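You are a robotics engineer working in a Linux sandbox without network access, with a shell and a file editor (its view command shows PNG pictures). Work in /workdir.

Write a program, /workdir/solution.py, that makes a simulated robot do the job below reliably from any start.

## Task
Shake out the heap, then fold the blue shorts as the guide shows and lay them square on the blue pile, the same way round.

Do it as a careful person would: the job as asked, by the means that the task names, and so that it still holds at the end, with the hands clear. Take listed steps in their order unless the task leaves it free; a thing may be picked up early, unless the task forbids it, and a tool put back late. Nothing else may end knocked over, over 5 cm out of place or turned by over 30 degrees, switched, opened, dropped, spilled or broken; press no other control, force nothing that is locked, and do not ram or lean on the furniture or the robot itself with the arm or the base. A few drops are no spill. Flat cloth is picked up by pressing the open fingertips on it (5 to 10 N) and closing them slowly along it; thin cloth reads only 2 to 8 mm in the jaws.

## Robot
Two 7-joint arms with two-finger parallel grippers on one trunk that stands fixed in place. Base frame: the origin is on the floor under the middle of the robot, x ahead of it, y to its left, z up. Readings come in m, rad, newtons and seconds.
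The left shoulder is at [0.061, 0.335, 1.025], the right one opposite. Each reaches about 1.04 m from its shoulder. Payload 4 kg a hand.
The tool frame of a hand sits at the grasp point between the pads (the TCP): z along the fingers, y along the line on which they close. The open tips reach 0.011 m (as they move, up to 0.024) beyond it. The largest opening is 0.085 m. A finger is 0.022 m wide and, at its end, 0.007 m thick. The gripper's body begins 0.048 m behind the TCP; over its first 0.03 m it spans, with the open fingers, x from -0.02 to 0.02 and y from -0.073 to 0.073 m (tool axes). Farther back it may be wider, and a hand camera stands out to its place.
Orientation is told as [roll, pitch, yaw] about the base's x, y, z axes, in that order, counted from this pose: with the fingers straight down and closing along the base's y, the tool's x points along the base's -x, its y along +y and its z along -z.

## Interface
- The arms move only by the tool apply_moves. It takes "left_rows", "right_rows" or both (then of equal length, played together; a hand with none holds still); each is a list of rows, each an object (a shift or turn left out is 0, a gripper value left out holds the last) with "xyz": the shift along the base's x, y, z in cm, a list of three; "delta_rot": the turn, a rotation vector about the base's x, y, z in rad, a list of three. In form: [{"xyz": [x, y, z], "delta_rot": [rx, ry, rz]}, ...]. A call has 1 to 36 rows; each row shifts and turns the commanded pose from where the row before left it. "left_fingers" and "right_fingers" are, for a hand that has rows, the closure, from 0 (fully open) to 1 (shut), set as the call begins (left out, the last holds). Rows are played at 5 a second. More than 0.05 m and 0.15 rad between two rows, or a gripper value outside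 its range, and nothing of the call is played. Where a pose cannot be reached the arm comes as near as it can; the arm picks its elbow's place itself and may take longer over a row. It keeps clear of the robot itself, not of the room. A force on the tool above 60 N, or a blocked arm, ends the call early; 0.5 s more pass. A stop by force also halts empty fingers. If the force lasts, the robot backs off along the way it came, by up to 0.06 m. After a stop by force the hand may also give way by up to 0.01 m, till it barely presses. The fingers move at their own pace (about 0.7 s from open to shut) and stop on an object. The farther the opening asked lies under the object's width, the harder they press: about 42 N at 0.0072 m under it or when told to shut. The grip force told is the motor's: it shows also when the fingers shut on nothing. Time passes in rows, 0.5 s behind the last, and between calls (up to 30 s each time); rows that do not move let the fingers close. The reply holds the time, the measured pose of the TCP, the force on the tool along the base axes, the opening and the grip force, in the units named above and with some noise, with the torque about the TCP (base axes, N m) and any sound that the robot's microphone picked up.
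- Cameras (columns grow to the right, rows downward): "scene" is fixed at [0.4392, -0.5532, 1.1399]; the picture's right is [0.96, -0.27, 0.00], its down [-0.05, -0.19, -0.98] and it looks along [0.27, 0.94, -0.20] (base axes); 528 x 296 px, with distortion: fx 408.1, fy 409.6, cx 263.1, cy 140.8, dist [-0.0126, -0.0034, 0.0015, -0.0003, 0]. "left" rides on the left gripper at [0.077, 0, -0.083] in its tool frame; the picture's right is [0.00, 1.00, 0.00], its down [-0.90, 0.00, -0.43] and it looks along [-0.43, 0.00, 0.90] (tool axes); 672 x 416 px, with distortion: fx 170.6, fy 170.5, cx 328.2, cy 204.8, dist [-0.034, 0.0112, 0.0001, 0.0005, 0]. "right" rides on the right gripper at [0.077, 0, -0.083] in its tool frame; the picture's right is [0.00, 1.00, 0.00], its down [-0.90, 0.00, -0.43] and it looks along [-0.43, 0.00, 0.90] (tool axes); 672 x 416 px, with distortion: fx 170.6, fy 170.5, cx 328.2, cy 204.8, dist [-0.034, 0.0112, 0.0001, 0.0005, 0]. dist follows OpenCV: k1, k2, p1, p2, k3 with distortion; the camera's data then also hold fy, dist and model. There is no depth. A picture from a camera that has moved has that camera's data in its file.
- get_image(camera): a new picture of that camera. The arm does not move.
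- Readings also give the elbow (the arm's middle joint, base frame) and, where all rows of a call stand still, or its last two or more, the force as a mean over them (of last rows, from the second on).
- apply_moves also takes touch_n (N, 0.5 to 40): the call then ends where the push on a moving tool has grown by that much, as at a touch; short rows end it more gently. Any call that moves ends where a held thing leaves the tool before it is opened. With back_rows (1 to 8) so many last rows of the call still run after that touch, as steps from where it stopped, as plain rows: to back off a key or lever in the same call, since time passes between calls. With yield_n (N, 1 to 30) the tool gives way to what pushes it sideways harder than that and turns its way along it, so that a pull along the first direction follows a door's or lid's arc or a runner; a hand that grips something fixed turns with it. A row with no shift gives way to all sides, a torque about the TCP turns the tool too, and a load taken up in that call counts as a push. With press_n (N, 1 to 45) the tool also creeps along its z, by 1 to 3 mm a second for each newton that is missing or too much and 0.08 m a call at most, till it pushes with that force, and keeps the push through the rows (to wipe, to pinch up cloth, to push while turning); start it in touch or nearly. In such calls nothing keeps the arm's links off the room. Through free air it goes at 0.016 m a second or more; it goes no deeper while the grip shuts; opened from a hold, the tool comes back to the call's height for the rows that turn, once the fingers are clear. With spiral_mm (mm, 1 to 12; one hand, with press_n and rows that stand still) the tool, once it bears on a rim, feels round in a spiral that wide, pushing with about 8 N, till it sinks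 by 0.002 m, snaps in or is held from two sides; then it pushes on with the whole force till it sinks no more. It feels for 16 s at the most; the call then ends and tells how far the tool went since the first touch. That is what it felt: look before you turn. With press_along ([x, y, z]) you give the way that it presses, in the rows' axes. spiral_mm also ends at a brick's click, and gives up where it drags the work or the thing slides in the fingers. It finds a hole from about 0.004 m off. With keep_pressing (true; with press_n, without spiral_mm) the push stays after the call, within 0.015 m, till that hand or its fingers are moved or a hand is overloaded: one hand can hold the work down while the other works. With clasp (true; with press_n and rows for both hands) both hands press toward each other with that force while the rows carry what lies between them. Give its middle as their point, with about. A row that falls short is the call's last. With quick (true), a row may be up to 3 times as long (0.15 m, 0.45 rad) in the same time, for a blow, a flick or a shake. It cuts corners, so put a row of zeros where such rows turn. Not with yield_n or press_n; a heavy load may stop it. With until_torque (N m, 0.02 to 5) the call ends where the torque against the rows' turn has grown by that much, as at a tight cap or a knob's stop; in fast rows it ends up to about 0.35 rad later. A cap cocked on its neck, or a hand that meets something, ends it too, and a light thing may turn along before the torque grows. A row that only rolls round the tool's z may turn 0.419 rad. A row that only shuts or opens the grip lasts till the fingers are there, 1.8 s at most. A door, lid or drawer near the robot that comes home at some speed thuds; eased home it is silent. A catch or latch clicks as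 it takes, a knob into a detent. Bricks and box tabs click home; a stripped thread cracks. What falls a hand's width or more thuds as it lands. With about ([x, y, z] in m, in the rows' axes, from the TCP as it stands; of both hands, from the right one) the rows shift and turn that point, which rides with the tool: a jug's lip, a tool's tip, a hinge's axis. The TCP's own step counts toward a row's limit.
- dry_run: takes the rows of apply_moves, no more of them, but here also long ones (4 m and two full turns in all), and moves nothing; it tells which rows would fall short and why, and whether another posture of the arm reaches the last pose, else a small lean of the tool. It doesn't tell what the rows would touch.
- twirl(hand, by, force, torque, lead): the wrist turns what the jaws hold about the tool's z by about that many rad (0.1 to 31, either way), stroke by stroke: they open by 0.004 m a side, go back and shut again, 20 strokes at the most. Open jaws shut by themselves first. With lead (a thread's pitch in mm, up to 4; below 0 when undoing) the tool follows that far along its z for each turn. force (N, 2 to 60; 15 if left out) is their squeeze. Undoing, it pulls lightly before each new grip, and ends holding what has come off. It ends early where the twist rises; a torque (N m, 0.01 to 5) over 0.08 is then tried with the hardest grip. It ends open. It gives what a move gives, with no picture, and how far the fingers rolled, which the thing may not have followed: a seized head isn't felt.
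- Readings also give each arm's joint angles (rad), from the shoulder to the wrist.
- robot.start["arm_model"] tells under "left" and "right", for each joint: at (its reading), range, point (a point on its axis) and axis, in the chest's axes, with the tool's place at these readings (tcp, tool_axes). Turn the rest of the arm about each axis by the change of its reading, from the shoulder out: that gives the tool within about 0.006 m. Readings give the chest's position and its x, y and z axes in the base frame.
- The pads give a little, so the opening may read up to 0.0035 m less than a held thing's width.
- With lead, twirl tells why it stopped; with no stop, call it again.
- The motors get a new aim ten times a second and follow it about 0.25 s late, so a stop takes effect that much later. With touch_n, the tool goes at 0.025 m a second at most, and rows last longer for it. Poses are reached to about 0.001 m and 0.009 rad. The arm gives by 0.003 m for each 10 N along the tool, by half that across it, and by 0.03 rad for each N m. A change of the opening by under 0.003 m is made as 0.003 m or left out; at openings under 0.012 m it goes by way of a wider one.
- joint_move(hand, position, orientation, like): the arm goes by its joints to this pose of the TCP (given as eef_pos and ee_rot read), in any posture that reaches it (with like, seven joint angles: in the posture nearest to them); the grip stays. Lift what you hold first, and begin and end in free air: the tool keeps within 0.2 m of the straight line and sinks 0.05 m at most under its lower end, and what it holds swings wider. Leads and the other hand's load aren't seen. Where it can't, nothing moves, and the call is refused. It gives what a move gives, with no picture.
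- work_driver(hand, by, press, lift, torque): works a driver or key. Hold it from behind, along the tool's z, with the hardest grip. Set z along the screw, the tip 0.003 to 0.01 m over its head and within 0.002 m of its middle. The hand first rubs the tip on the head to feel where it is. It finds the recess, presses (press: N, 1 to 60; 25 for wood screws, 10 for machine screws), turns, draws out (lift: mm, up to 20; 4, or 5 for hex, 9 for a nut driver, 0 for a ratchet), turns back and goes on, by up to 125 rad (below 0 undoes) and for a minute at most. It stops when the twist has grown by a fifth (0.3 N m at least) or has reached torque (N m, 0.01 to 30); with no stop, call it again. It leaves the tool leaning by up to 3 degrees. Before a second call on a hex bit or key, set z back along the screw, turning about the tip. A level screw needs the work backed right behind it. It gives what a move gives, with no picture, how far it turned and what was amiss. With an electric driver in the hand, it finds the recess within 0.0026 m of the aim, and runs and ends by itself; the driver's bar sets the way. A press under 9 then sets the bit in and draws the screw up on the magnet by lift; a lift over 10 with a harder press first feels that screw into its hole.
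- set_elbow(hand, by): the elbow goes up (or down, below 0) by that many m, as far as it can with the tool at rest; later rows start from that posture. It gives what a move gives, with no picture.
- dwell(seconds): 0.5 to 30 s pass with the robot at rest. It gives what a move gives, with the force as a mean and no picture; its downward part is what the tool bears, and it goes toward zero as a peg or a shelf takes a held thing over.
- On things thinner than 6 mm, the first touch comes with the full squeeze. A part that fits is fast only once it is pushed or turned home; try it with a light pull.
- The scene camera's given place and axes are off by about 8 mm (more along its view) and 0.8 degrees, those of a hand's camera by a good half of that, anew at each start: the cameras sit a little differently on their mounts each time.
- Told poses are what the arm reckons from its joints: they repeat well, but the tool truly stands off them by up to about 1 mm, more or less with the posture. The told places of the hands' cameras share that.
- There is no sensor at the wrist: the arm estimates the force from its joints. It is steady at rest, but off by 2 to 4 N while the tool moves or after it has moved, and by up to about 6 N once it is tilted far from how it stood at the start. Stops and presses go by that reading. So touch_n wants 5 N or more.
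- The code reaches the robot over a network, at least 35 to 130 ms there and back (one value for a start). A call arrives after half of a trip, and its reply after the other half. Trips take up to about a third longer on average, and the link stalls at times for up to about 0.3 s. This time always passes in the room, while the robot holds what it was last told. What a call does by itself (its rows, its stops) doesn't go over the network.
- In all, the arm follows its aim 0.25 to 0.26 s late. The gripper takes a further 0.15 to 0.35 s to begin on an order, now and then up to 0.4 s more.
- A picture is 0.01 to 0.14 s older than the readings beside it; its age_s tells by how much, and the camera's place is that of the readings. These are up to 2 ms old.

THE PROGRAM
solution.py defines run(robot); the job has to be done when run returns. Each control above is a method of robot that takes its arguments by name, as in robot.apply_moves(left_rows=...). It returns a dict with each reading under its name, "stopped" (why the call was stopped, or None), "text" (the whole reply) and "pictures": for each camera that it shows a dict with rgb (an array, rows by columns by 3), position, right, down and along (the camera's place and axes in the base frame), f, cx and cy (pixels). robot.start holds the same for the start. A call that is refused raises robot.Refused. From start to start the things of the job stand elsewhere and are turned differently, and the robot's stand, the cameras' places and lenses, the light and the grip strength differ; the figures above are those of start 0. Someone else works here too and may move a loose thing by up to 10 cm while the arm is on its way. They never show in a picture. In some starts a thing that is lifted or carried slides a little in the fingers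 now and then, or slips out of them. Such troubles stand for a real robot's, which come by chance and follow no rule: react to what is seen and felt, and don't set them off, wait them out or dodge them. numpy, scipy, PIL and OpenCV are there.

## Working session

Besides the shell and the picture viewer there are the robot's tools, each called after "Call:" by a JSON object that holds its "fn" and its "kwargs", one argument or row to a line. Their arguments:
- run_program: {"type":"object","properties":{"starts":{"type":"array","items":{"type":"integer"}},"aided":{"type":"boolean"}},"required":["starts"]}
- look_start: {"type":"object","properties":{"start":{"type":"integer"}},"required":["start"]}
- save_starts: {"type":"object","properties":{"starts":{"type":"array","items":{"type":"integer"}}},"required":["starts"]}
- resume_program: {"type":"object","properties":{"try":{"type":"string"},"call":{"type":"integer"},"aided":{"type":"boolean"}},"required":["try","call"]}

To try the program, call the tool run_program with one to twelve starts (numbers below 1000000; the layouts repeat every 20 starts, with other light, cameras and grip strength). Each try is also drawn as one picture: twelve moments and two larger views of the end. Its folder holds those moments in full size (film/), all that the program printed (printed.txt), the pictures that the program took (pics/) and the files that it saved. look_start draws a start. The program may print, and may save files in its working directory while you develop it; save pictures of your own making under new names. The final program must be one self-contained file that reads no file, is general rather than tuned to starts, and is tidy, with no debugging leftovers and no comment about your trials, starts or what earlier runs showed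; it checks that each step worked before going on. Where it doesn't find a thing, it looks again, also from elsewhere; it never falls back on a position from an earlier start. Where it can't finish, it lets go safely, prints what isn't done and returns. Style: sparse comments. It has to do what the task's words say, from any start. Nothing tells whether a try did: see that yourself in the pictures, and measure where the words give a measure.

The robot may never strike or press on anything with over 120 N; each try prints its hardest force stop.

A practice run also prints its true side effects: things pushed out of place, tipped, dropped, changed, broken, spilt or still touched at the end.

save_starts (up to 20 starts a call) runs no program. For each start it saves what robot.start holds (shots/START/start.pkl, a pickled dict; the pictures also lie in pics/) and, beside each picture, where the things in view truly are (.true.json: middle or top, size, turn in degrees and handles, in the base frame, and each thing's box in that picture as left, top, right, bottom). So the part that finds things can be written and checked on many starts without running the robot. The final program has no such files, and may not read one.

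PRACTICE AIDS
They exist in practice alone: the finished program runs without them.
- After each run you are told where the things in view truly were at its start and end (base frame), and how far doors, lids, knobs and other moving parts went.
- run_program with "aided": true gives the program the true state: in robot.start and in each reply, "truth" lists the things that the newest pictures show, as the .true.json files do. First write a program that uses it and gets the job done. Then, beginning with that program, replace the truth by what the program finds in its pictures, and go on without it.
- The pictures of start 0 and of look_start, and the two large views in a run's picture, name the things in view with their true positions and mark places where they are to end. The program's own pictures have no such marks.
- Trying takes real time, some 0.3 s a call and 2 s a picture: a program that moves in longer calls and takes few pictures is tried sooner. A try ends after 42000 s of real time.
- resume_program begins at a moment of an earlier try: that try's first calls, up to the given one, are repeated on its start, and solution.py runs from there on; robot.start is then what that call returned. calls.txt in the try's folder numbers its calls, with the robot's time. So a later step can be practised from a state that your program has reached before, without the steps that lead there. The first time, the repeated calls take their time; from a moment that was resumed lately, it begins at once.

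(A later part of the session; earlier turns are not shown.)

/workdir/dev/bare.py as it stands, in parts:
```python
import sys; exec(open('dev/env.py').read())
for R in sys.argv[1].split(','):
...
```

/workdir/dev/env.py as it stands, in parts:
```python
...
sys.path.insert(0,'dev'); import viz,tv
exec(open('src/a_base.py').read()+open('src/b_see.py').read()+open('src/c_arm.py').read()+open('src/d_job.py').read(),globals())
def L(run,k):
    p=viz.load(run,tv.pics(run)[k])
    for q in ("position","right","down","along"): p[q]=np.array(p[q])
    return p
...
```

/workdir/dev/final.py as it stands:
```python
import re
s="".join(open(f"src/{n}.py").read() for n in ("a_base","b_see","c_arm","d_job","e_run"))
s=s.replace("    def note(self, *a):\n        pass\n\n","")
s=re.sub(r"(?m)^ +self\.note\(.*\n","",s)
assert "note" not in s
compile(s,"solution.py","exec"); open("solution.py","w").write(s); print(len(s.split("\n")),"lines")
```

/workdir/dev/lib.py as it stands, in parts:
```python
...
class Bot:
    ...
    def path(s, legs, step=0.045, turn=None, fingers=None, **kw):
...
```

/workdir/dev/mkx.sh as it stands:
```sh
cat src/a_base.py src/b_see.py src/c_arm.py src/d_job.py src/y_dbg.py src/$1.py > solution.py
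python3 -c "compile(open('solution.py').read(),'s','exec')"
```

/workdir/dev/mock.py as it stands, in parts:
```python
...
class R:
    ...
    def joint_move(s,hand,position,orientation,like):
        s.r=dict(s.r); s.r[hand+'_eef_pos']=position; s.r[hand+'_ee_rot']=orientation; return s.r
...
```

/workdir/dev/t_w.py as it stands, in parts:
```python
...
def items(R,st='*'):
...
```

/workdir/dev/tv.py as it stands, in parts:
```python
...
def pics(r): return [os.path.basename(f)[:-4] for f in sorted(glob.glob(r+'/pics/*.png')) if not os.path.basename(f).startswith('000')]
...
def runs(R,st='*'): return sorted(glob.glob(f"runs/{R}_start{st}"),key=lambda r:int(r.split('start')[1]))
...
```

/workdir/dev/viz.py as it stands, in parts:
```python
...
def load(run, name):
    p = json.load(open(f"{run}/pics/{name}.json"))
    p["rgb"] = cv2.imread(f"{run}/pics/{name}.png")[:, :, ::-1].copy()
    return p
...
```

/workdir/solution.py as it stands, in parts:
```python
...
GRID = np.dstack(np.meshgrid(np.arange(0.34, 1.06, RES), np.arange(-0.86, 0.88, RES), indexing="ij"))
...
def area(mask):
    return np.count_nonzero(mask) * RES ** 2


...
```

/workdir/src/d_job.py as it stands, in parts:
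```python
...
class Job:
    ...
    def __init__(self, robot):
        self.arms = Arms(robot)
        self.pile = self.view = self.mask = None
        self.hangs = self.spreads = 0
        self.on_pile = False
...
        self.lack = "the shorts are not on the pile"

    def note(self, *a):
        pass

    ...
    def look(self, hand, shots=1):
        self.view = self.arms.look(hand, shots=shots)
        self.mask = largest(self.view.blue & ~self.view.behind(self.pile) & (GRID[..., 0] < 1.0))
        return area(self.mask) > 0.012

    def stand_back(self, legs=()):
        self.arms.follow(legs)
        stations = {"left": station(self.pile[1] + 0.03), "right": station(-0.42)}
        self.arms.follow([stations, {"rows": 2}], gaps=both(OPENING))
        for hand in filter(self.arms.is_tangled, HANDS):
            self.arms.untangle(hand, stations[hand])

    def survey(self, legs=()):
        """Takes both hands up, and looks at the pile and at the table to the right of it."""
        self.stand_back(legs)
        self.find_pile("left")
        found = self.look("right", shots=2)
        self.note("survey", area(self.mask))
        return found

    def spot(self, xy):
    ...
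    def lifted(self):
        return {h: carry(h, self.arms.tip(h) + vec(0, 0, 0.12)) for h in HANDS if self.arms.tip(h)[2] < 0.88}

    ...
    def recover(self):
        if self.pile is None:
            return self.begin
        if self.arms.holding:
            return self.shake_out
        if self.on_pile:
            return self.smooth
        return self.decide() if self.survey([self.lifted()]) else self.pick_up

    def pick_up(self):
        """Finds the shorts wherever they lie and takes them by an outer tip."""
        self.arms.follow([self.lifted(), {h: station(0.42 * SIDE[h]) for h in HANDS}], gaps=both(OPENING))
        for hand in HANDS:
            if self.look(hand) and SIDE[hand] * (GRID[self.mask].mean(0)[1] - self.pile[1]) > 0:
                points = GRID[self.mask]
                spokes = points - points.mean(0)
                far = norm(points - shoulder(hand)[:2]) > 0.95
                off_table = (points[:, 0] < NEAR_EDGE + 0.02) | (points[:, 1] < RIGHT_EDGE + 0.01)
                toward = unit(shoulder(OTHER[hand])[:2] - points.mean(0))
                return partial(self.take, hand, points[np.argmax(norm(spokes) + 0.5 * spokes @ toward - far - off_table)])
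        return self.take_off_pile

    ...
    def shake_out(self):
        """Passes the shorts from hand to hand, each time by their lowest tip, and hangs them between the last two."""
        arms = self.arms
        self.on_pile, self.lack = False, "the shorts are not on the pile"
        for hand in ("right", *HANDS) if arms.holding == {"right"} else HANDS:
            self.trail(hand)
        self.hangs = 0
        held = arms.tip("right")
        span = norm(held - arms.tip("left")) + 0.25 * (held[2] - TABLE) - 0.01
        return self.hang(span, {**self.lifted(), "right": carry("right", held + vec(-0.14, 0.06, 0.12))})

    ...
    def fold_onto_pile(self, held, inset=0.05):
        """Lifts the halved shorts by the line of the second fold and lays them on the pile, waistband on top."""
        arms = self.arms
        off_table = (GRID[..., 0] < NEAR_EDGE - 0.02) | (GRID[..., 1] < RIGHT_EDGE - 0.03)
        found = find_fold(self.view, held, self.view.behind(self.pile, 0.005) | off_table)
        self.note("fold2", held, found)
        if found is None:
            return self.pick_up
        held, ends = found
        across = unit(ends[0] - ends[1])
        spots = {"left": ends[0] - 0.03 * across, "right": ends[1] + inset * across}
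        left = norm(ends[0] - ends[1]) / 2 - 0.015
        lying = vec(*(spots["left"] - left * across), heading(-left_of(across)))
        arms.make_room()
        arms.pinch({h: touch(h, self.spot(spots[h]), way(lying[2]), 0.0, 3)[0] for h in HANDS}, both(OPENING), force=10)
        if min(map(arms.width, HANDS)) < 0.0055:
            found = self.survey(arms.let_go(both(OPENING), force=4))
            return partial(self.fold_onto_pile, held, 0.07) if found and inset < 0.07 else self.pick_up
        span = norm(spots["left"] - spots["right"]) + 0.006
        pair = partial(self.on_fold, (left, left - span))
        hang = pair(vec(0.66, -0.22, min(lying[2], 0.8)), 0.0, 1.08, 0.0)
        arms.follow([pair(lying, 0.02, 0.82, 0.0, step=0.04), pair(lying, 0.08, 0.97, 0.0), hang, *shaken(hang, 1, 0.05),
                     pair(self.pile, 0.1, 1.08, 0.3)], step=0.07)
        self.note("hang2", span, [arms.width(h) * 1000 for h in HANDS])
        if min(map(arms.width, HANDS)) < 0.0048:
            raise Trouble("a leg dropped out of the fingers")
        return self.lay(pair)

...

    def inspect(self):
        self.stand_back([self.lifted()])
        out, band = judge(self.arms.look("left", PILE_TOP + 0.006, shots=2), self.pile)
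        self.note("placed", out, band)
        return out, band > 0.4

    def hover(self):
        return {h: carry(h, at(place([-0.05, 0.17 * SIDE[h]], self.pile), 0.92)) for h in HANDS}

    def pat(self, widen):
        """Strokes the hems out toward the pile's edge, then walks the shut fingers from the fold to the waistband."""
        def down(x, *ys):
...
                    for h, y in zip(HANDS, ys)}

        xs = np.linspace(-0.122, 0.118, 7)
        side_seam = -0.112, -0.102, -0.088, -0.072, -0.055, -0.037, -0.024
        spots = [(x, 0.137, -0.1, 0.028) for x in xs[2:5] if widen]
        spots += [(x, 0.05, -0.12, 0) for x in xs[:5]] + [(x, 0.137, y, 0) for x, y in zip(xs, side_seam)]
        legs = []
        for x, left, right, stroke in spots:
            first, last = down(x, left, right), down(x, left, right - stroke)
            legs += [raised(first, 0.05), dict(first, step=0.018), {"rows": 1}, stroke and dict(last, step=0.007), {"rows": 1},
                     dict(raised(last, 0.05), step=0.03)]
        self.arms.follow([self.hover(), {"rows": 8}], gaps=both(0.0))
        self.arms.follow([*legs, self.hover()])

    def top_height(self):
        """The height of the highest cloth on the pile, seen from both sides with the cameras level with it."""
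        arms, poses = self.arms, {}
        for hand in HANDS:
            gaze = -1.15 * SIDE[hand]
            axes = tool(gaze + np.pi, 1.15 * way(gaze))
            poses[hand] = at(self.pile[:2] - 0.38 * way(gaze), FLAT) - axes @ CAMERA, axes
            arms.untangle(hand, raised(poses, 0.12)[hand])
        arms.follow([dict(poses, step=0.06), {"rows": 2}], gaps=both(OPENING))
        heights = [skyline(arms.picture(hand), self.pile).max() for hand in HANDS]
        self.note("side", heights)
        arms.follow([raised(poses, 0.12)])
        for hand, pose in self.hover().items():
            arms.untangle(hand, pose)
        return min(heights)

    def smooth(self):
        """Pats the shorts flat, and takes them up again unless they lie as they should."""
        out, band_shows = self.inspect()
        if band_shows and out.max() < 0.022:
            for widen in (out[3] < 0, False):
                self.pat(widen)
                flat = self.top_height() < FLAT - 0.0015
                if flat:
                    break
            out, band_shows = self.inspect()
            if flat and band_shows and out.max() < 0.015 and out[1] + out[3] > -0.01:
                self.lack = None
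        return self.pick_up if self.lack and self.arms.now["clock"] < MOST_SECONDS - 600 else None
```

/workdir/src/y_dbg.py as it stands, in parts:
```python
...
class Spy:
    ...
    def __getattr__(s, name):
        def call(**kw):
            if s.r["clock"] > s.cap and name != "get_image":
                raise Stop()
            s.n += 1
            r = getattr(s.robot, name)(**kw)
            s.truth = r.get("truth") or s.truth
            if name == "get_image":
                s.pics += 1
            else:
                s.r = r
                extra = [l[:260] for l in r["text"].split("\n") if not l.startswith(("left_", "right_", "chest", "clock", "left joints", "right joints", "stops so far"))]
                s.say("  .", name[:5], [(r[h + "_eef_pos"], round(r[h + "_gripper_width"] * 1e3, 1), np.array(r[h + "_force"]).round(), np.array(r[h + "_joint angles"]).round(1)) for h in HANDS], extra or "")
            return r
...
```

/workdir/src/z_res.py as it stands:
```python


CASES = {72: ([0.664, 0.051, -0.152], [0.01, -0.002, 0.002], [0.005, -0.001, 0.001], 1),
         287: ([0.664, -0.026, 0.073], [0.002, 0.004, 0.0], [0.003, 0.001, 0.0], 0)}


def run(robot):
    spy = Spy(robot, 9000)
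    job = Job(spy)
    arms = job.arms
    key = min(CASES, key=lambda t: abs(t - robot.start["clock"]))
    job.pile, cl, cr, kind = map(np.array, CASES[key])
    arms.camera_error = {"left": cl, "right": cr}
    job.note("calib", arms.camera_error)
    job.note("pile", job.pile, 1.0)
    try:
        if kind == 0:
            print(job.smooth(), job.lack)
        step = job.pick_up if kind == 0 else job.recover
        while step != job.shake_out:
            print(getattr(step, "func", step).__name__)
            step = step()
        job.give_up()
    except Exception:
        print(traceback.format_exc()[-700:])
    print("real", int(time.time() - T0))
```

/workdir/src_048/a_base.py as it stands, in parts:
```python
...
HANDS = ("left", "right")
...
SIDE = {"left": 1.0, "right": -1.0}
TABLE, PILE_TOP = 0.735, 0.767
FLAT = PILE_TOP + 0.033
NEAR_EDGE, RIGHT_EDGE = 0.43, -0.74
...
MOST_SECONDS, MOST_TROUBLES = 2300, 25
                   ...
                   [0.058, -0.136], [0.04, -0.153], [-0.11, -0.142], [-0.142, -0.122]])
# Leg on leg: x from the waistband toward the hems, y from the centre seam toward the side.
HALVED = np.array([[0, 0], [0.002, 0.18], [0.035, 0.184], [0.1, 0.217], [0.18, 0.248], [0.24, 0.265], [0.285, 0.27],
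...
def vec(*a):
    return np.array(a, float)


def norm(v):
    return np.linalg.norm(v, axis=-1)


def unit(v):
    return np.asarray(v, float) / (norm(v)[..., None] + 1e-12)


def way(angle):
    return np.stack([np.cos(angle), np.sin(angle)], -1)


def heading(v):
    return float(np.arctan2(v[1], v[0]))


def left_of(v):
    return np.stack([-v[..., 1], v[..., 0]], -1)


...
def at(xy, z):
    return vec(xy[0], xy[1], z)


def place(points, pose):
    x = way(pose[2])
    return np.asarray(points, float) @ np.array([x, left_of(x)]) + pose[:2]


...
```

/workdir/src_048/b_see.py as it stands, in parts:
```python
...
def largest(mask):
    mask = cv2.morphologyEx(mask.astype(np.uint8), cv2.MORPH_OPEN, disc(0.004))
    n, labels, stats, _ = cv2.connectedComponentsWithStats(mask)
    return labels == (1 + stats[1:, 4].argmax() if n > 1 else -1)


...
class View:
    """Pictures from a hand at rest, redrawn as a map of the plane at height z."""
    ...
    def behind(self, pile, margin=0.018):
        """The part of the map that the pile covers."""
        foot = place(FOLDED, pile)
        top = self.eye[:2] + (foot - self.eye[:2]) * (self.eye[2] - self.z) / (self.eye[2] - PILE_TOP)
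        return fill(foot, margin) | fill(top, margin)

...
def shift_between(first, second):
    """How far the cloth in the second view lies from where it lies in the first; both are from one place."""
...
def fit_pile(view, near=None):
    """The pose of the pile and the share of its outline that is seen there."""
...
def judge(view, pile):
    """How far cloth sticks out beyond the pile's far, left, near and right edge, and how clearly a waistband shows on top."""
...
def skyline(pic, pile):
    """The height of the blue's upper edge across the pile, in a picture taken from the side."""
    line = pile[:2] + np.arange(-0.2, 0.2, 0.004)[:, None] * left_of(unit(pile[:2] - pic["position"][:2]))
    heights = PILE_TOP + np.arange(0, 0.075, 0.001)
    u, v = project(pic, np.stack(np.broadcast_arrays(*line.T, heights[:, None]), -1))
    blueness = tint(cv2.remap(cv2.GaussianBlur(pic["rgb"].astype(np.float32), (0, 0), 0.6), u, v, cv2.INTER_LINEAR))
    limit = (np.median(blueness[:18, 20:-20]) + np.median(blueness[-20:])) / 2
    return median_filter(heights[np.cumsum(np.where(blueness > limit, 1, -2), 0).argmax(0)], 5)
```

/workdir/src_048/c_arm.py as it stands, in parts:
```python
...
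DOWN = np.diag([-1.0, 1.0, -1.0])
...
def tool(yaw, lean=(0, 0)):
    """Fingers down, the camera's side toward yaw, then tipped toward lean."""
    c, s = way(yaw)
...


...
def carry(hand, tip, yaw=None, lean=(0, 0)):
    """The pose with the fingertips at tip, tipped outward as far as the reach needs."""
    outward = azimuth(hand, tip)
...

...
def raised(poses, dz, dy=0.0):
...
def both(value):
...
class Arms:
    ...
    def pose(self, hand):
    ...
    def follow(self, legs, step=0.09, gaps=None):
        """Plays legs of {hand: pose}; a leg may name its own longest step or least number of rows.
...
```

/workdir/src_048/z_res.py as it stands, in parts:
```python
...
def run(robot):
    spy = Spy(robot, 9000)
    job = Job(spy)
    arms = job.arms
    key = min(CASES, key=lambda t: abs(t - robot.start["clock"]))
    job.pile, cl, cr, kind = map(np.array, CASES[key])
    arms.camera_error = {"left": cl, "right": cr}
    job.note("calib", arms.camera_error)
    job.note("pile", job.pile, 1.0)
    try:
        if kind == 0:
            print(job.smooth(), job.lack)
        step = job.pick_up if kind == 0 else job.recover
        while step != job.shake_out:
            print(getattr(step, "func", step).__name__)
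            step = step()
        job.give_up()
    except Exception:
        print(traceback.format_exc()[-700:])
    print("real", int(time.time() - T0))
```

```bash
cd /workdir && python3 - <<'EOF'
s=open('src/d_job.py').read()
def rep(a,b):
    global s
    assert s.count(a)==1,(s.count(a),a)
    s=s.replace(a,b)
a=s.index("    def inspect"); b=s.index("    def top_height")
s=s[:a]+'''    def inspect(self):
        self.stand_back([self.lifted()])
        out, band = judge(self.arms.look("left", PILE_TOP + 0.006, shots=2), self.pile)
        # Where the pile's own right edge is what shows, the hems end somewhere short of it.
        if out[RIGHT] < self.bare_pile[RIGHT] + 0.002:
            out[RIGHT] -= 0.006
        self.note("placed", out, band)
        return out, band > 0.4

    def hover(self):
        return {h: carry(h, at(place([-0.05, 0.17 * SIDE[h]], self.pile), 0.92)) for h in HANDS}

    def pat(self, spots, stroke=0.0):
        """Sets the shut fingers down at each (x, left y, right y) of the pile; the right ones may stroke outward."""
        def down(x, *ys):
            return {h: carry(h, at(place([x, y], self.pile), PILE_TOP + 0.008), None, 0.35 * way(-1.2 * SIDE[h]))
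                    for h, y in zip(HANDS, ys)}

        legs = []
        for x, left, right in spots:
            first, last = down(x, left, right), down(x, left, right - stroke)
            legs += [raised(first, 0.05), dict(first, step=0.018), {"rows": 1}, dict(last, step=0.007) if stroke else {},
                     {"rows": 1}, dict(raised(last, 0.05), step=0.03)]
        self.arms.follow([self.hover(), {"rows": 8}], gaps=both(0.0))
        self.arms.follow([*legs, self.hover()])

'''+s[b:]
a=s.index("    def smooth")
s=s[:a]+'''    def smooth(self):
        """Strokes the hems out and pats the shorts flat; takes them up again unless they then lie as they should."""
        out, band_shows = self.inspect()
        for y in (-0.088, -0.098, -0.108):
            if band_shows and out.max() < 0.022 and max(out[RIGHT], out[LEFT] + out[RIGHT]) < -0.002:
                self.pat([(x, 0.115, y) for x in (0.0, 0.04)], stroke=0.014)
                out, band_shows = self.inspect()
        if band_shows and out.max() < 0.022:
            for _ in range(2):
                self.pat(PATS)
                flat = self.top_height() < FLAT
                if flat:
                    break
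            out, band_shows = self.inspect()
            if flat and band_shows and out.max() < 0.015 and out[LEFT] + out[RIGHT] > -0.01:
                self.lack = None
        return self.pick_up if self.lack and self.arms.now["clock"] < MOST_SECONDS - 600 else None
'''
rep("        return min(heights)\n","        return min(np.mean(heights), min(heights) + 0.002)\n")
rep("self.pile = self.view = self.mask = None","self.pile = self.bare_pile = self.view = self.mask = None")
rep('''        held, ends = found
''','''        held, ends = found
        self.bare_pile, _ = judge(arms.look("left", PILE_TOP + 0.006), self.pile)
''')
rep("0.38 * way(gaze), FLAT)","0.38 * way(gaze), FLAT + 0.002)")
open('src/d_job.py','w').write(s)
s=open('src/a_base.py').read()
rep("FLAT = PILE_TOP + 0.033","FLAT = PILE_TOP + 0.0308")
rep('''# Leg on leg:''','''FAR, LEFT, NEAR, RIGHT = range(4)
# Patting from the fold toward the waistband drives the bulges out: (x, the left hand's y, the right hand's y).
PATS = [(x, 0.05, -0.12) for x in np.linspace(-0.122, 0.038, 5)]
PATS += zip(np.linspace(-0.122, 0.118, 7), [0.129] * 7, (-0.112, -0.103, -0.09, -0.075, -0.058, -0.04, -0.024))
# Leg on leg:''')
open('src/a_base.py','w').write(s)
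s=open('src/b_see.py').read(); rep("argmax(0)], 5)","argmax(0)], 3)"); open('src/b_see.py','w').write(s)
s=open('src/z_res.py').read()
a=s.index("    try:"); b=s.index("    except Exception")
s=s[:a]+'''    try:
        job.bare_pile = vec(-0.01, -0.009, -0.007, -0.012)
        print(job.smooth(), job.lack)
'''+s[b:]
open('src/z_res.py','w').write(s)
EOF
sh dev/mkx.sh z_res
```

```text
(no output)
```

Call:
{"fn": "resume_program", "kwargs": {
  "try": "043_start9",
  "call": 119,
  "aided": true
}}

```text
start 9: the program ran to its end; ended at 426 s after 50 calls; force stops 0; side effects: none; picture: runs/049_start9/film.png
truly, at the start (base frame, m): blue shorts middle [0.641, 0.435, 0.767], its own corners (two of the hem, then the upper outer ends) [[0.619, 0.484, 0.736], [0.604, 0.354, 0.736], [0.617, 0.365, 0.763], [0.591, 0.42, 0.737]], the middle of its top edge [0.672, 0.358, 0.803], 21% lying open; folded blue shorts middle [0.662, -0.026, 0.759], turned -85.0 degrees; folded blue shorts middle [0.653, -0.028, 0.743], turned -86.0 degrees
truly, at the end (base frame, m): blue shorts middle [0.646, -0.003, 0.777], its own corners (two of the hem, then the upper outer ends) [[0.751, -0.143, 0.774], [0.718, -0.136, 0.768], [0.79, -0.036, 0.786], [0.792, -0.04, 0.774]], the middle of its top edge [0.776, 0.139, 0.769], 30% lying open; folded blue shorts middle [0.662, -0.026, 0.759], turned -85.0 degrees; folded blue shorts middle [0.653, -0.028, 0.743], turned -86.0 degrees
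<bound method Job.pick_up of <<run_path>.Job object at 0x7ff7c40fcc20>> the shorts are not on the pile
real 480
```

```bash
cd /workdir && grep -h -A1 -E " (placed|side|crease) " runs/049*/log.txt | cut -c1-200
```

```text
#4 t=289 placed p2 [-0.005, 0.004, -0.0, -0.02] 1.0
#4 t=289     true [[0.755, -0.133, 0.784], [0.714, -0.135, 0.768], [0.788, -0.032, 0.805], [0.788, -0.04, 0.784]] [0.778, 0.138, 0.77] 0.3 0.808
--
#10 t=301 placed p5 [-0.004, 0.003, -0.001, -0.02] 1.0
#10 t=301     true [[0.755, -0.136, 0.781], [0.716, -0.136, 0.768], [0.789, -0.033, 0.804], [0.788, -0.04, 0.784]] [0.778, 0.137, 0.77] 0.3 0.809
--
#16 t=313 placed p8 [-0.004, 0.003, -0.001, -0.019] 1.0
#16 t=313     true [[0.753, -0.138, 0.778], [0.716, -0.136, 0.768], [0.789, -0.033, 0.804], [0.788, -0.04, 0.784]] [0.778, 0.137, 0.77] 0.3 0.809
--
#22 t=326 placed p11 [-0.004, 0.002, -0.0, -0.019] 1.0
#22 t=326     true [[0.75, -0.144, 0.774], [0.717, -0.136, 0.768], [0.789, -0.034, 0.804], [0.788, -0.041, 0.784]] [0.778, 0.136, 0.77] 0.3 0.809
--
#31 t=367 side p13 [0.801, 0.805]
#31 t=367     true [[0.75, -0.144, 0.775], [0.717, -0.136, 0.768], [0.789, -0.036, 0.787], [0.791, -0.041, 0.774]] [0.775, 0.138, 0.769] 0.3 0.802
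--
#43 t=414 side p15 [0.8, 0.804]
#43 t=414     true [[0.751, -0.143, 0.774], [0.718, -0.136, 0.768], [0.79, -0.036, 0.786], [0.792, -0.04, 0.774]] [0.776, 0.139, 0.769] 0.3 0.801
--
#50 t=425 placed p18 [-0.006, 0.004, -0.003, -0.02] 1.0
#50 t=425     true [[0.751, -0.143, 0.774], [0.718, -0.136, 0.768], [0.79, -0.036, 0.786], [0.792, -0.04, 0.774]] [0.776, 0.139, 0.769] 0.3 0.801
```

```bash
cd /workdir && python3 - <<'EOF'
s=open('src/d_job.py').read()
def rep(a,b):
    global s
    assert s.count(a)==1,(s.count(a),a)
    s=s.replace(a,b)
rep("stroke=0.014)","stroke=min(0.003 - out[RIGHT], 0.02))")
rep("(-0.088, -0.098, -0.108)","(-0.09, -0.1, -0.108)")
open('src/d_job.py','w').write(s)
EOF
python3 dev/final.py; python3 - <<'EOF'
import ast,re
s=open('/workdir/solution.py').read()
names=set(n.id for n in ast.walk(ast.parse(s)) if isinstance(n,ast.Name) and isinstance(n.ctx,ast.Store))|set(n.name for n in ast.walk(ast.parse(s)) if isinstance(n,(ast.FunctionDef,ast.alias)))|set(n.arg for n in ast.walk(ast.parse(s)) if isinstance(n,ast.arg))
print([n for n in names if len(re.findall(r'\b'+n+r'\b',s))<2])
print(max(map(len,s.split('\n'))), sum(len(l)>125 for l in s.split('\n')))
EOF
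sed -n '545,640p' solution.py
```

```text
960 lines
['numpy', 'NEAR', 'FAR']
145 8
        swing, out = SIDE[hand] * azimuth(hand, pose[0]), elbow_out
        try:
            self.now = self.robot.joint_move(
                hand=hand, position=pose[0].tolist(), like=[-swing - 0.7 * out, 0.35 + 0.1 * out, -out, 1.2, 0.35 * out, 1.4, swing - 0.2 * out],
                orientation=Rotation.from_matrix(pose[1] @ DOWN).as_euler("xyz").tolist())
        except self.robot.Refused:
            twist = SIDE[hand] * self.now[hand + "_joint angles"][6]
            self.follow([{hand: (pose[0], tool(-twist / 2))}, {hand: pose}])

    def make_room(self):
        """Swings the right elbow outward, so that the left hand can work under that arm."""
        if self.now["right_joint angles"][2] > -0.9:
            self.untangle("right", self.pose("right"), 1.25)

# ---------------------------------------------------------------- the job


class Job:
    """Each step acts, looks at what came of it and returns the step that is due next."""

    def __init__(self, robot):
        self.arms = Arms(robot)
        self.pile = self.bare_pile = self.view = self.mask = None
        self.hangs = self.spreads = 0
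        self.on_pile = False
        self.holds = cycle([(0, 0), (-0.1, -0.1), (0.1, 0.1), (-0.1, 0.1), (0.1, -0.1)])
        self.lack = "the shorts are not on the pile"

    def give_up(self):
        """Sets down what is held and takes the hands clear."""
        arms = self.arms
        with suppress(Trouble):
            if len(arms.holding) == 2:
                arms.let_go({"left": 0.06})
            for hand in list(arms.holding):
                arms.follow([self.lifted(), *({hand: carry(hand, vec(0.65, 0.45 * SIDE[hand], z))} for z in (1.3, TABLE + 0.06))])
                arms.follow(arms.let_go({hand: 0.06}))
        with suppress(Trouble):
            arms.follow([self.lifted(), {h: station(0.42 * SIDE[h]) for h in HANDS}], gaps=both(OPENING))

    def find_pile(self, hand):
        for near in (self.pile, None):
            pose, fit = fit_pile(self.arms.look(hand, PILE_TOP - 0.007), near)
            if fit > 0.6:
                self.pile = pose
                return True
        return False

    def look(self, hand, shots=1):
        self.view = self.arms.look(hand, shots=shots)
        self.mask = largest(self.view.blue & ~self.view.behind(self.pile) & (GRID[..., 0] < 1.0))
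        return area(self.mask) > 0.012

    def stand_back(self, legs=()):
        self.arms.follow(legs)
        stations = {"left": station(self.pile[1] + 0.03), "right": station(-0.42)}
        self.arms.follow([stations, {"rows": 2}], gaps=both(OPENING))
        for hand in filter(self.arms.is_tangled, HANDS):
            self.arms.untangle(hand, stations[hand])

    def survey(self, legs=()):
        """Takes both hands up, and looks at the pile and at the table to the right of it."""
        self.stand_back(legs)
        self.find_pile("left")
        found = self.look("right", shots=2)
        return found

    def spot(self, xy):
        on_pile = sample(fill(place(FOLDED, self.pile), 0.03), [xy])[0] > 0.5
        return at(xy, (PILE_TOP if on_pile else TABLE) + 0.004)

    def lane(self):
        """The middle of the free table to the right of the pile."""
        return np.clip(place(FOLDED, self.pile)[:, 1].min() - 0.28, -0.44, -0.36)

    def lifted(self):
        return {h: carry(h, self.arms.tip(h) + vec(0, 0, 0.12)) for h in HANDS if self.arms.tip(h)[2] < 0.88}

    def at_tip(self, hand, tip, inset, rise=0.0):
        direction = inward(self.mask, tip)
        return touch(hand, self.spot(tip + inset * direction) + vec(0, 0, rise), left_of(direction))[0]

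    def begin(self):
        arms = self.arms
        arms.untangle("left", station(0.45))
        arms.untangle("right", station(0.0))
        for y in (0.0, -0.25, 0.12):
            arms.follow([{"right": station(y)}])
            if self.find_pile("right"):
                break
        else:
            raise Trouble("the pile is not to be seen")
        for hand in HANDS[::-1]:
            arms.calibrate(hand) or arms.calibrate(hand, 0.9)
            arms.follow([{hand: station(0.42 * SIDE[hand])}])
        return self.pick_up
```

```bash
cd /workdir && python3 - <<'EOF'
def edit(f,*pairs):
    s=open(f).read()
    for a,b in pairs:
        assert s.count(a)==1,(s.count(a),a)
        s=s.replace(a,b)
    open(f,'w').write(s)
edit('src/d_job.py',
('''        found = self.look("right", shots=2)
        self.note("survey", area(self.mask))
        return found
''','''        return self.look("right", shots=2)
'''),
('''        points = GRID[self.mask]
        waist, corners, clear''','''        self.note("survey", area(self.mask))
        points = GRID[self.mask]
        waist, corners, clear'''),
('''                self.lack = None
        return self.pick_up if''','''                self.lack = None
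        self.on_pile = False
        return self.pick_up if'''),
('''        self.on_pile, self.lack = False, "the shorts are not on the pile"
''','''        self.lack = "the shorts are not on the pile"
'''),
('''        if self.on_pile:
            return self.smooth''','''        if self.just_laid:
            return self.smooth'''))
s=open('src/d_job.py').read().replace("self.on_pile","self.just_laid"); open('src/d_job.py','w').write(s)
edit('src/a_base.py',("FAR, LEFT, NEAR, RIGHT = range(4)\n","LEFT, RIGHT = 1, 3\n"))
edit('src/c_arm.py',
('''        try:
            self.now = self.robot.joint_move(
                hand=hand, position=pose[0].tolist(), like=[-swing - 0.7 * out, 0.35 + 0.1 * out, -out, 1.2, 0.35 * out, 1.4, swing - 0.2 * out],
                orientation=Rotation.from_matrix(pose[1] @ DOWN).as_euler("xyz").tolist())
''','''        posture = [-swing - 0.7 * out, 0.35 + 0.1 * out, -out, 1.2, 0.35 * out, 1.4, swing - 0.2 * out]
        try:
            self.now = self.robot.joint_move(hand=hand, position=pose[0].tolist(), like=posture,
                                             orientation=Rotation.from_matrix(pose[1] @ DOWN).as_euler("xyz").tolist())
'''))
for f in ('b_see','c_arm','d_job'):
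    s=open(f'src/{f}.py').read()
    if not s.startswith("\n\n"): open(f'src/{f}.py','w').write("\n"+s)
EOF
python3 dev/final.py; awk 'length>125{print FILENAME": "FNR": "length}' solution.py; cp -r src src_050
```

```text
963 lines
solution.py: 313: 126
solution.py: 583: 130
solution.py: 684: 130
solution.py: 689: 126
solution.py: 780: 132
solution.py: 822: 126
solution.py: 888: 133
```

Call:
{"fn": "run_program", "kwargs": {
  "starts": [41,45,46,48,50,51,54,55,58,59,60,62]
}}

```text
start 41: the program ran to its end; ended at 731 s after 276 calls; force stops 0; side effects: none; picture: runs/050_start41/film.png
truly, at the start (base frame, m): blue shorts middle [0.641, 0.435, 0.767], its own corners (two of the hem, then the upper outer ends) [[0.619, 0.484, 0.736], [0.604, 0.354, 0.736], [0.617, 0.365, 0.763], [0.591, 0.42, 0.737]], the middle of its top edge [0.672, 0.358, 0.803], 21% lying open; folded blue shorts middle [0.639, -0.029, 0.759], turned -91.0 degrees; folded blue shorts middle [0.628, -0.035, 0.743], turned -92.0 degrees
truly, at the end (base frame, m): blue shorts middle [0.626, -0.003, 0.777], its own corners (two of the hem, then the upper outer ends) [[0.699, -0.158, 0.78], [0.672, -0.178, 0.769], [0.767, -0.056, 0.786], [0.778, -0.025, 0.772]], the middle of its top edge [0.771, 0.126, 0.78], 31% lying open; folded blue shorts middle [0.64, -0.03, 0.759], turned -91.0 degrees; folded blue shorts middle [0.628, -0.035, 0.743], turned -92.0 degrees
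Trying again: the cloth left the fingers
The shorts lie folded on their pile.

start 45: the program ran to its end; ended at 288 s after 114 calls; force stops 0; side effects: none; picture: runs/050_start45/film.png
truly, at the start (base frame, m): blue shorts middle [0.641, 0.435, 0.767], its own corners (two of the hem, then the upper outer ends) [[0.62, 0.484, 0.736], [0.604, 0.354, 0.736], [0.617, 0.365, 0.763], [0.591, 0.42, 0.737]], the middle of its top edge [0.672, 0.358, 0.803], 21% lying open; folded blue shorts middle [0.667, 0.055, 0.759], turned -82.0 degrees; folded blue shorts middle [0.659, 0.055, 0.743], turned -83.0 degrees
truly, at the end (base frame, m): blue shorts middle [0.656, 0.076, 0.776], its own corners (two of the hem, then the upper outer ends) [[0.76, -0.052, 0.772], [0.726, -0.083, 0.769], [0.796, 0.049, 0.785], [0.811, 0.063, 0.776]], the middle of its top edge [0.784, 0.226, 0.774], 32% lying open; folded blue shorts middle [0.668, 0.055, 0.759], turned -82.0 degrees; folded blue shorts middle [0.659, 0.055, 0.743], turned -83.0 degrees
The shorts lie folded on their pile.

start 46: the program ran to its end; ended at 1463 s after 586 calls; force stops 0; side effects: none; picture: runs/050_start46/film.png
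truly, at the start (base frame, m): blue shorts middle [0.641, 0.435, 0.767], its own corners (two of the hem, then the upper outer ends) [[0.62, 0.484, 0.736], [0.604, 0.354, 0.736], [0.617, 0.365, 0.763], [0.591, 0.42, 0.737]], the middle of its top edge [0.672, 0.358, 0.803], 21% lying open
truly, at the end (base frame, m): blue shorts middle [0.667, -0.011, 0.777], its own corners (two of the hem, then the upper outer ends) [[0.746, -0.172, 0.768], [0.765, -0.153, 0.781], [0.809, -0.024, 0.781], [0.809, -0.044, 0.79]], the middle of its top edge [0.785, 0.143, 0.783], 31% lying open; folded blue shorts middle [0.682, -0.024, 0.759], turned -81.0 degrees; folded blue shorts middle [0.674, -0.023, 0.743], turned -82.0 degrees
Trying again: a pinch caught no cloth
Trying again: the cloth left the fingers
The shorts lie folded on their pile.

start 48: the program ran to its end; ended at 475 s after 190 calls; force stops 0; side effects: none; picture: runs/050_start48/film.png
truly, at the start (base frame, m): blue shorts middle [0.641, 0.435, 0.767], its own corners (two of the hem, then the upper outer ends) [[0.62, 0.484, 0.736], [0.604, 0.354, 0.736], [0.617, 0.365, 0.763], [0.591, 0.42, 0.737]], the middle of its top edge [0.672, 0.358, 0.803], 21% lying open; folded blue shorts middle [0.67, 0.033, 0.759], turned -88.0 degrees; folded blue shorts middle [0.659, 0.028, 0.743], turned -89.0 degrees
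truly, at the end (base frame, m): blue shorts middle [0.66, 0.053, 0.776], its own corners (two of the hem, then the upper outer ends) [[0.75, -0.086, 0.78], [0.714, -0.114, 0.769], [0.803, 0.005, 0.781], [0.805, 0.025, 0.776]], the middle of its top edge [0.803, 0.179, 0.78], 31% lying open; folded blue shorts middle [0.67, 0.032, 0.759], turned -88.0 degrees; folded blue shorts middle [0.66, 0.028, 0.743], turned -89.0 degrees
The shorts lie folded on their pile.

start 50: the program ran to its end; ended at 765 s after 311 calls; force stops 0; side effects: none; picture: runs/050_start50/film.png
truly, at the start (base frame, m): blue shorts middle [0.641, 0.435, 0.767], its own corners (two of the hem, then the upper outer ends) [[0.62, 0.484, 0.736], [0.604, 0.354, 0.736], [0.617, 0.365, 0.763], [0.591, 0.42, 0.737]], the middle of its top edge [0.672, 0.358, 0.803], 21% lying open; folded blue shorts middle [0.664, -0.012, 0.759], turned -76.0 degrees; folded blue shorts middle [0.653, -0.009, 0.743], turned -77.0 degrees
truly, at the end (base frame, m): blue shorts middle [0.651, 0.002, 0.777], its own corners (two of the hem, then the upper outer ends) [[0.732, -0.15, 0.782], [0.768, -0.123, 0.779], [0.789, -0.019, 0.768], [0.809, -0.014, 0.782]], the middle of its top edge [0.766, 0.152, 0.78], 31% lying open; folded blue shorts middle [0.665, -0.012, 0.759], turned -76.0 degrees; folded blue shorts middle [0.653, -0.009, 0.743], turned -77.0 degrees
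Trying again: the cloth left the fingers
Trying again: the cloth left the fingers
The shorts lie folded on their pile.

start 51: the program ran to its end; ended at 805 s after 311 calls; force stops 0; side effects: none; picture: runs/050_start51/film.png
truly, at the start (base frame, m): blue shorts middle [0.641, 0.435, 0.767], its own corners (two of the hem, then the upper outer ends) [[0.62, 0.484, 0.736], [0.604, 0.354, 0.736], [0.617, 0.365, 0.763], [0.591, 0.42, 0.737]], the middle of its top edge [0.672, 0.358, 0.803], 21% lying open; folded blue shorts middle [0.682, -0.007, 0.759], turned -93.0 degrees
truly, at the end (base frame, m): blue shorts middle [0.671, 0.013, 0.776], its own corners (two of the hem, then the upper outer ends) [[0.747, -0.133, 0.778], [0.71, -0.153, 0.769], [0.819, -0.038, 0.783], [0.82, -0.037, 0.768]], the middle of its top edge [0.822, 0.14, 0.771], 31% lying open; folded blue shorts middle [0.682, -0.008, 0.759], turned -93.0 degrees; folded blue shorts middle [0.67, -0.01, 0.743], turned -94.0 degrees
The shorts lie folded on their pile.

start 54: the program ran to its end; ended at 374 s after 150 calls; force stops 0; side effects: none; picture: runs/050_start54/film.png
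truly, at the start (base frame, m): blue shorts middle [0.641, 0.435, 0.767], its own corners (two of the hem, then the upper outer ends) [[0.62, 0.484, 0.736], [0.604, 0.354, 0.736], [0.617, 0.365, 0.763], [0.591, 0.42, 0.737]], the middle of its top edge [0.672, 0.358, 0.803], 21% lying open; folded blue shorts middle [0.658, 0.055, 0.759], turned -88.0 degrees
truly, at the end (base frame, m): blue shorts middle [0.646, 0.07, 0.776], its own corners (two of the hem, then the upper outer ends) [[0.738, -0.082, 0.778], [0.711, -0.085, 0.768], [0.784, 0.02, 0.786], [0.793, 0.021, 0.773]], the middle of its top edge [0.787, 0.206, 0.771], 31% lying open; folded blue shorts middle [0.658, 0.055, 0.759], turned -88.0 degrees; folded blue shorts middle [0.647, 0.051, 0.743], turned -89.0 degrees
The shorts lie folded on their pile.

start 55: the program ran to its end; ended at 263 s after 108 calls; force stops 0; side effects: none; picture: runs/050_start55/film.png
truly, at the start (base frame, m): blue shorts middle [0.641, 0.435, 0.767], its own corners (two of the hem, then the upper outer ends) [[0.619, 0.484, 0.736], [0.604, 0.354, 0.736], [0.617, 0.365, 0.763], [0.591, 0.42, 0.737]], the middle of its top edge [0.672, 0.358, 0.803], 21% lying open; folded blue shorts middle [0.668, 0.036, 0.759], turned -84.0 degrees
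truly, at the end (base frame, m): blue shorts middle [0.654, 0.055, 0.777], its own corners (two of the hem, then the upper outer ends) [[0.753, -0.09, 0.774], [0.71, -0.11, 0.768], [0.807, 0.033, 0.79], [0.804, 0.035, 0.775]], the middle of its top edge [0.785, 0.203, 0.772], 32% lying open; folded blue shorts middle [0.668, 0.036, 0.759], turned -84.0 degrees; folded blue shorts middle [0.658, 0.035, 0.743], turned -85.0 degrees
The shorts lie folded on their pile.

start 58: the program ran to its end; ended at 1910 s after 793 calls; force stops 0; side effects: none; picture: runs/050_start58/film.png
truly, at the start (base frame, m): blue shorts middle [0.641, 0.435, 0.767], its own corners (two of the hem, then the upper outer ends) [[0.619, 0.484, 0.736], [0.604, 0.354, 0.736], [0.617, 0.365, 0.763], [0.591, 0.42, 0.737]], the middle of its top edge [0.672, 0.358, 0.803], 21% lying open; folded blue shorts middle [0.674, 0.011, 0.759], turned -88.0 degrees; folded blue shorts middle [0.664, 0.007, 0.743], turned -89.0 degrees
truly, at the end (base frame, m): blue shorts middle [0.659, 0.031, 0.777], its own corners (two of the hem, then the upper outer ends) [[0.734, -0.109, 0.782], [0.733, -0.134, 0.769], [0.797, -0.031, 0.777], [0.809, 0.001, 0.767]], the middle of its top edge [0.805, 0.152, 0.783], 31% lying open; folded blue shorts middle [0.675, 0.011, 0.759], turned -88.0 degrees; folded blue shorts middle [0.664, 0.007, 0.743], turned -89.0 degrees
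Trying again: the cloth left the fingers
Not done: the shorts lie on the pile, but not neatly

start 59: the program ran to its end; ended at 308 s after 123 calls; force stops 0; side effects: none; picture: runs/050_start59/film.png
truly, at the start (base frame, m): blue shorts middle [0.641, 0.435, 0.767], its own corners (two of the hem, then the upper outer ends) [[0.619, 0.484, 0.736], [0.604, 0.354, 0.736], [0.617, 0.365, 0.763], [0.591, 0.42, 0.737]], the middle of its top edge [0.672, 0.358, 0.803], 21% lying open; folded blue shorts middle [0.659, 0.049, 0.759], turned -99.0 degrees; folded blue shorts middle [0.65, 0.054, 0.743], turned -100.0 degrees
truly, at the end (base frame, m): blue shorts middle [0.649, 0.074, 0.776], its own corners (two of the hem, then the upper outer ends) [[0.702, -0.093, 0.783], [0.675, -0.092, 0.769], [0.792, 0.003, 0.789], [0.783, 0.009, 0.774]], the middle of its top edge [0.816, 0.183, 0.777], 31% lying open; folded blue shorts middle [0.659, 0.049, 0.759], turned -99.0 degrees; folded blue shorts middle [0.65, 0.054, 0.743], turned -100.0 degrees
The shorts lie folded on their pile.

start 60: the program ran to its end; ended at 1095 s after 423 calls; force stops 0; side effects: none; picture: runs/050_start60/film.png
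truly, at the start (base frame, m): blue shorts middle [0.641, 0.435, 0.767], its own corners (two of the hem, then the upper outer ends) [[0.62, 0.484, 0.736], [0.604, 0.354, 0.736], [0.617, 0.365, 0.763], [0.591, 0.42, 0.737]], the middle of its top edge [0.672, 0.358, 0.803], 21% lying open; folded blue shorts middle [0.688, -0.014, 0.759], turned -66.0 degrees
truly, at the end (base frame, m): blue shorts middle [0.672, -0.001, 0.776], its own corners (two of the hem, then the upper outer ends) [[0.791, -0.14, 0.77], [0.79, -0.128, 0.782], [0.828, 0.031, 0.764], [0.821, -0.009, 0.79]], the middle of its top edge [0.755, 0.167, 0.783], 31% lying open; folded blue shorts middle [0.688, -0.014, 0.759], turned -66.0 degrees; folded blue shorts middle [0.669, -0.006, 0.743], turned -67.0 degrees
The shorts lie folded on their pile.

start 62: the program ran to its end; ended at 1939 s after 823 calls; force stops 0; side effects: none; picture: runs/050_start62/film.png
truly, at the start (base frame, m): blue shorts middle [0.641, 0.435, 0.767], its own corners (two of the hem, then the upper outer ends) [[0.62, 0.484, 0.736], [0.604, 0.354, 0.736], [0.617, 0.365, 0.763], [0.591, 0.42, 0.737]], the middle of its top edge [0.672, 0.358, 0.803], 21% lying open; folded blue shorts middle [0.668, 0.08, 0.759], turned -83.0 degrees
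truly, at the end (base frame, m): blue shorts middle [0.653, 0.092, 0.777], its own corners (two of the hem, then the upper outer ends) [[0.743, -0.051, 0.791], [0.736, -0.064, 0.769], [0.795, 0.045, 0.783], [0.805, 0.067, 0.775]], the middle of its top edge [0.787, 0.22, 0.783], 31% lying open; folded blue shorts middle [0.669, 0.079, 0.759], turned -83.0 degrees; folded blue shorts middle [0.66, 0.078, 0.743], turned -84.0 degrees
Not done: the shorts lie on the pile, but not neatly
```

```bash
cd /workdir; ls runs/050_start62 runs/050_start62/pics | head -20; cat runs/050_start62/pics/001_right.json; cat > dev/re.py <<'EOF'
"""re.py RUN [starts]: rebuild a log.txt of a clean run from its pictures"""
import sys,json; sys.path.remove(sys.path[0]); exec(open('dev/env.py').read())
def axes_of(p):
    x=np.cross(p['right'],p['along']*0.9-0.43*p['down']); x=unit(x); return np.column_stack([x,p['right'],np.cross(x,p['right'])])
def sh(a): return np.round(a,3).tolist()
for r in tv.runs(sys.argv[1]):
    if len(sys.argv)>2 and r.split('start')[1] not in sys.argv[2].split(','): continue
    names=tv.pics(r); calls=[(int(l.split()[0]),float(l.split()[1])) for l in open(r+'/calls.txt') if 'get_image' in l]
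    pos=[np.array(json.load(open(f'{r}/pics/{n}.json'))['position']) if 'position' in json.load(open(f'{r}/pics/{n}.json')) else L(r,i)['position'] for i,n in enumerate(names)]
    hand=[n.split('_')[1] for n in names]; err=both(np.zeros(3)); out=[]; pile=None; brief=[]
    def P(k): p=L(r,k); p['position']=p['position']-axes_of(p)@err[hand[k]]; return p
    def say(k,tag,*a): out.append("#%d t=%.0f %s p%d "%(*calls[min(k,len(calls)-1)],tag,k)+" ".join(map(str,a)))
    k=0; last=None
    while k<len(names):
        twin=k+1<len(names) and hand[k+1]==hand[k] and norm(pos[k]-pos[k+1])<0.004
        if k==0: pile=fit_pile(View([P(0)],PILE_TOP-0.007))[0]; say(0,'pile',sh(pile),1.0)
        elif k<10 and norm(pos[k]-vec(0.58,0.07*SIDE[hand[k]],1.18))<0.03:
            s=shift_between(View([P(k)],PILE_TOP),View([P(k+1)],PILE_TOP)); turn=abs(heading(axes_of(L(r,k))[:,0]))
            if s is not None and norm(s)<0.035: err[hand[k]]=at(left_of(s)/(2*np.sin(turn*SIDE[hand[k]])),0)@tool(0,(0.15,0))
            k+=1
        elif pos[k][2]<0.83:
            h=[skyline(P(j),pile).max() for j in (k,k+1)]; k+=1; say(k,'side',sh(h)); brief.append('z%d/%d'%(round(h[0]*1000),round(h[1]*1000)))
        elif hand[k]=='left' and abs(pos[k][1]-pile[1]-0.03)<0.03 and pos[k][2]>1.2:
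            if twin:
                o,b=judge(View([P(k),P(k+1)],PILE_TOP+0.006),pile); k+=1; say(k+1,'placed',sh(o),round(b,2)); brief.append(str(np.round(o*1000).astype(int).tolist()).replace(' ','')+('' if b>0.4 else 'NOBAND'))
            elif last==k-1 and calls[k][1]-calls[k-1][1]<2.0:
                o,b=judge(View([P(k)],PILE_TOP+0.006),pile); say(k-1,'fold2'); brief.append('\n   FOLD2@%d bare%d'%(calls[k][1],round(o[3]*1000)))
            else:
                p,f=fit_pile(View([P(k)],PILE_TOP-0.007),pile); say(k,'pile',sh(p),round(f,2))
                if f>0.6: pile=p
        elif hand[k]=='right' and twin:
            v=View([P(k),P(k+1)],TABLE+0.005); k+=1; last=k; m=largest(v.blue&~v.behind(pile)&(GRID[...,0]<1.0)); say(k,'survey',round(area(m),3)); brief.append('@%d(%d)'%(calls[k][1],area(m)*1000))
        elif hand[k]=='right' and pos[k][2]<1.05: say(k,'closed'); brief.append('c')
        elif pos[k][2]<1.2: say(k,'trailed'); brief.append('t')
        k+=1
    out.insert(1,"#14 t=35 calib p4 "+str({h:sh(e) for h,e in err.items()}))
    open(r+'/log.txt','w').write("\n".join(out)+"\n"); print(r[5:],*brief)
EOF
mv dev/re.py dev/relog.py; sed -i 's/sys.path.remove(sys.path\[0\]); //' dev/relog.py; time python3 dev/relog.py 050
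```

```text
runs/050_start62:
calls.txt
film
film.png
pics
printed.txt
solution.py

runs/050_start62/pics:
000_left.json
000_left.png
000_right.json
000_right.png
000_scene.json
000_scene.png
006_right.json
006_right.png
008_right.json
008_right.png
011_right.json
050_start41 t t @117(139) @141(192) c c @186(104) [-8,-6,-5,-11] z801/798 z800/798 [-6,2,5,-2] t t t t t t t t @526(111) @557(157) @581(193) @603(190) c c @652(108) [-7,-4,-6,-11] z798/796 [-2,8,1,1]
050_start45 t t @113(142) @135(215) c @171(114) [-6,-5,-5,-8] [8,2,-5,-4] [6,1,-4,-3] [9,4,-7,-5] z791/795 [-1,2,5,-3]
050_start46 t t @115(156) @136(195) c c @183(111) [-4,-3,-6,-14] [16,-1,2,-7] [11,0,4,-13] [14,-7,3,-5] z807/809 z807/808 [13,-1,1,-8] t t @430(138) @455(193) c c @504(112) t t t @608(151) @640(186) @663(195) c c @711(107) [-7,-7,-3,-10] [3,-1,2,-7] [2,0,1,-4] [1,0,2,-3] z810/811 z808/810 [-7,3,2,-2] t t t @962(89) t t t @1070(128) @1100(98) t t @1173(80) t t t t @1280(138) @1310(173) @1332(196) c c @1383(112) [-6,-9,-2,-8] z794/797 [-10,0,2,2]
050_start48 t t @117(124) @144(119) t @201(100) t t @255(145) @287(173) @313(207) c c @358(109) [-8,-4,-3,-11] [3,-2,-1,-9] [3,0,-1,-9] [5,-2,-1,-5] z791/794 [-1,-1,4,-8]
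050_start50 t @75(11) t t t @155(106) @178(43) t t t t @283(185) @310(198) c c @360(109) [-6,-4,2,-10] [21,-6,5,-6] [17,-8,8,-4] [20,-6,5,-5] z808/807 z807/804 [21,-1,2,-6] t t t @612(148) @635(198) c c @685(114) [-3,-4,-1,-9] z797/797 [8,4,7,-1]
050_start51 t t @113(148) @138(194) c c @183(112) [-8,-8,-8,-12] z800/800 z799/799 [-1,6,2,3] t t t @408(133) @438(158) @467(140) t t t @574(159) @597(196) c c @642(110) [-10,-11,-5,-10] [-1,2,0,-8] [1,0,-2,-6] [-3,0,0,-6] z799/798 z795/792 [-4,1,3,-4]
050_start54 t t @114(129) @141(170) @166(207) c c @211(106) [-7,-6,-5,-14] [-1,-8,-1,-4] [-3,-8,1,-4] [-1,-8,-1,-4] z801/796 z800/794 [-5,-3,1,-7]
050_start55 t t @113(146) @137(206) c c @183(110) [-6,1,-2,-11] z798/796 [-2,4,12,3]
050_start58 t t @109(150) @133(196) c c @177(109) [-11,-9,-7,-15] [-13,-4,3,-10]NOBAND [-6,-7,-3,-6] [-10,-6,1,-7] z793/793 [-10,-5,-4,-10] t t @367(132) @391(198) c c @438(106) [-10,-2,-8,-19] [18,8,-1,-15] [24,9,-5,-14] [22,8,-3,-12] z802/800 z801/800 [16,0,0,-8] t t t @696(136) @727(146) @756(134) t t t t @861(140) t t t @939(141) @970(170) @992(199) c c @1038(107) [-10,-10,-7,-15] t t @1149(174) @1171(198) c c @1212(105) [-12,-8,-7,-17] [-9,-8,-1,-13] [-10,-6,-1,-13] [-8,-8,-1,-9] z796/795 [-10,-6,0,-10] t t @1403(130) @1426(196) c c @1472(110) [-11,-4,-7,-18] [2,-4,-3,-11] [2,-6,-3,-9] [1,-6,-3,-12] z793/792 [-5,-3,0,-12] t t t @1690(140) @1721(172) @1743(201) c c @1790(107) [-11,-10,-7,-14] [-3,-8,-1,-14] [-1,-8,-3,-14] [-7,-10,1,-14]NOBAND z793/793 [-7,-1,-1,-19]
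050_start59 t t @122(147) @147(205) c c @191(106) [-10,-6,-2,-12] [2,6,2,-11] [1,5,2,-11] [4,2,0,-6] z793/790 [4,1,1,-5]
050_start60 t t @112(155) @136(184) c c @183(111) [-6,-9,-5,-9] z802/800 z802/800 [-4,2,7,4] t t t @417(111) @446(141) @474(139) t t t @581(174) @605(185) c c @652(107) [-4,-2,-7,-15] [5,0,-1,-12] [6,-1,-2,-7] [4,2,-2,-8] z802/801 z803/801 [0,3,2,-5] t t t @924(136) @948(183) c c @999(110) [-9,-6,-4,-14] [7,-8,0,-2] z794/794 [3,1,3,-7]
050_start62 t t @111(123) @135(211) @156(212) c c @203(109) [-10,-7,-7,-17] [4,-10,-1,-11] [2,-9,0,-15] [6,-11,-2,-12] z795/793 [2,-4,1,-18] t t @393(181) @417(214) c c @464(107) t t @518(83) t t @575(172) @598(213) c c @644(126) t t t @749(133) @779(165) @802(217) c c c @856(108) [-9,-7,-6,-15] [-1,-9,0,-5] [1,-5,-3,-5] [-2,-8,0,-3] z793/793 [-4,-1,2,-10] t t @1054(153) @1081(218) c c @1130(109) [-5,-7,-10,-16] [-3,-10,2,-8] [2,-10,-1,-6] [0,-11,0,-7] z797/796 [-3,-3,1,-11] t t @1315(77) @1341(87) @1363(100) t t t t @1489(168) @1510(212) c c @1556(109) [-9,-8,-5,-15] [-7,-10,2,-8] [-2,-11,-1,-6] [-8,-12,1,-5] z795/793 [-7,-3,-2,-12] t t @1752(153) @1774(214) c c @1825(109) [-10,-9,-5,-13] [0,-10,1,-9] [1,-10,1,-6] [0,-10,2,-7] z795/793 [-4,-2,1,-12]cat: runs/050_start62/pics/001_right.json: No such file or directory

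real	1m34.993s
user	1m20.851s
sys	0m5.826s
```

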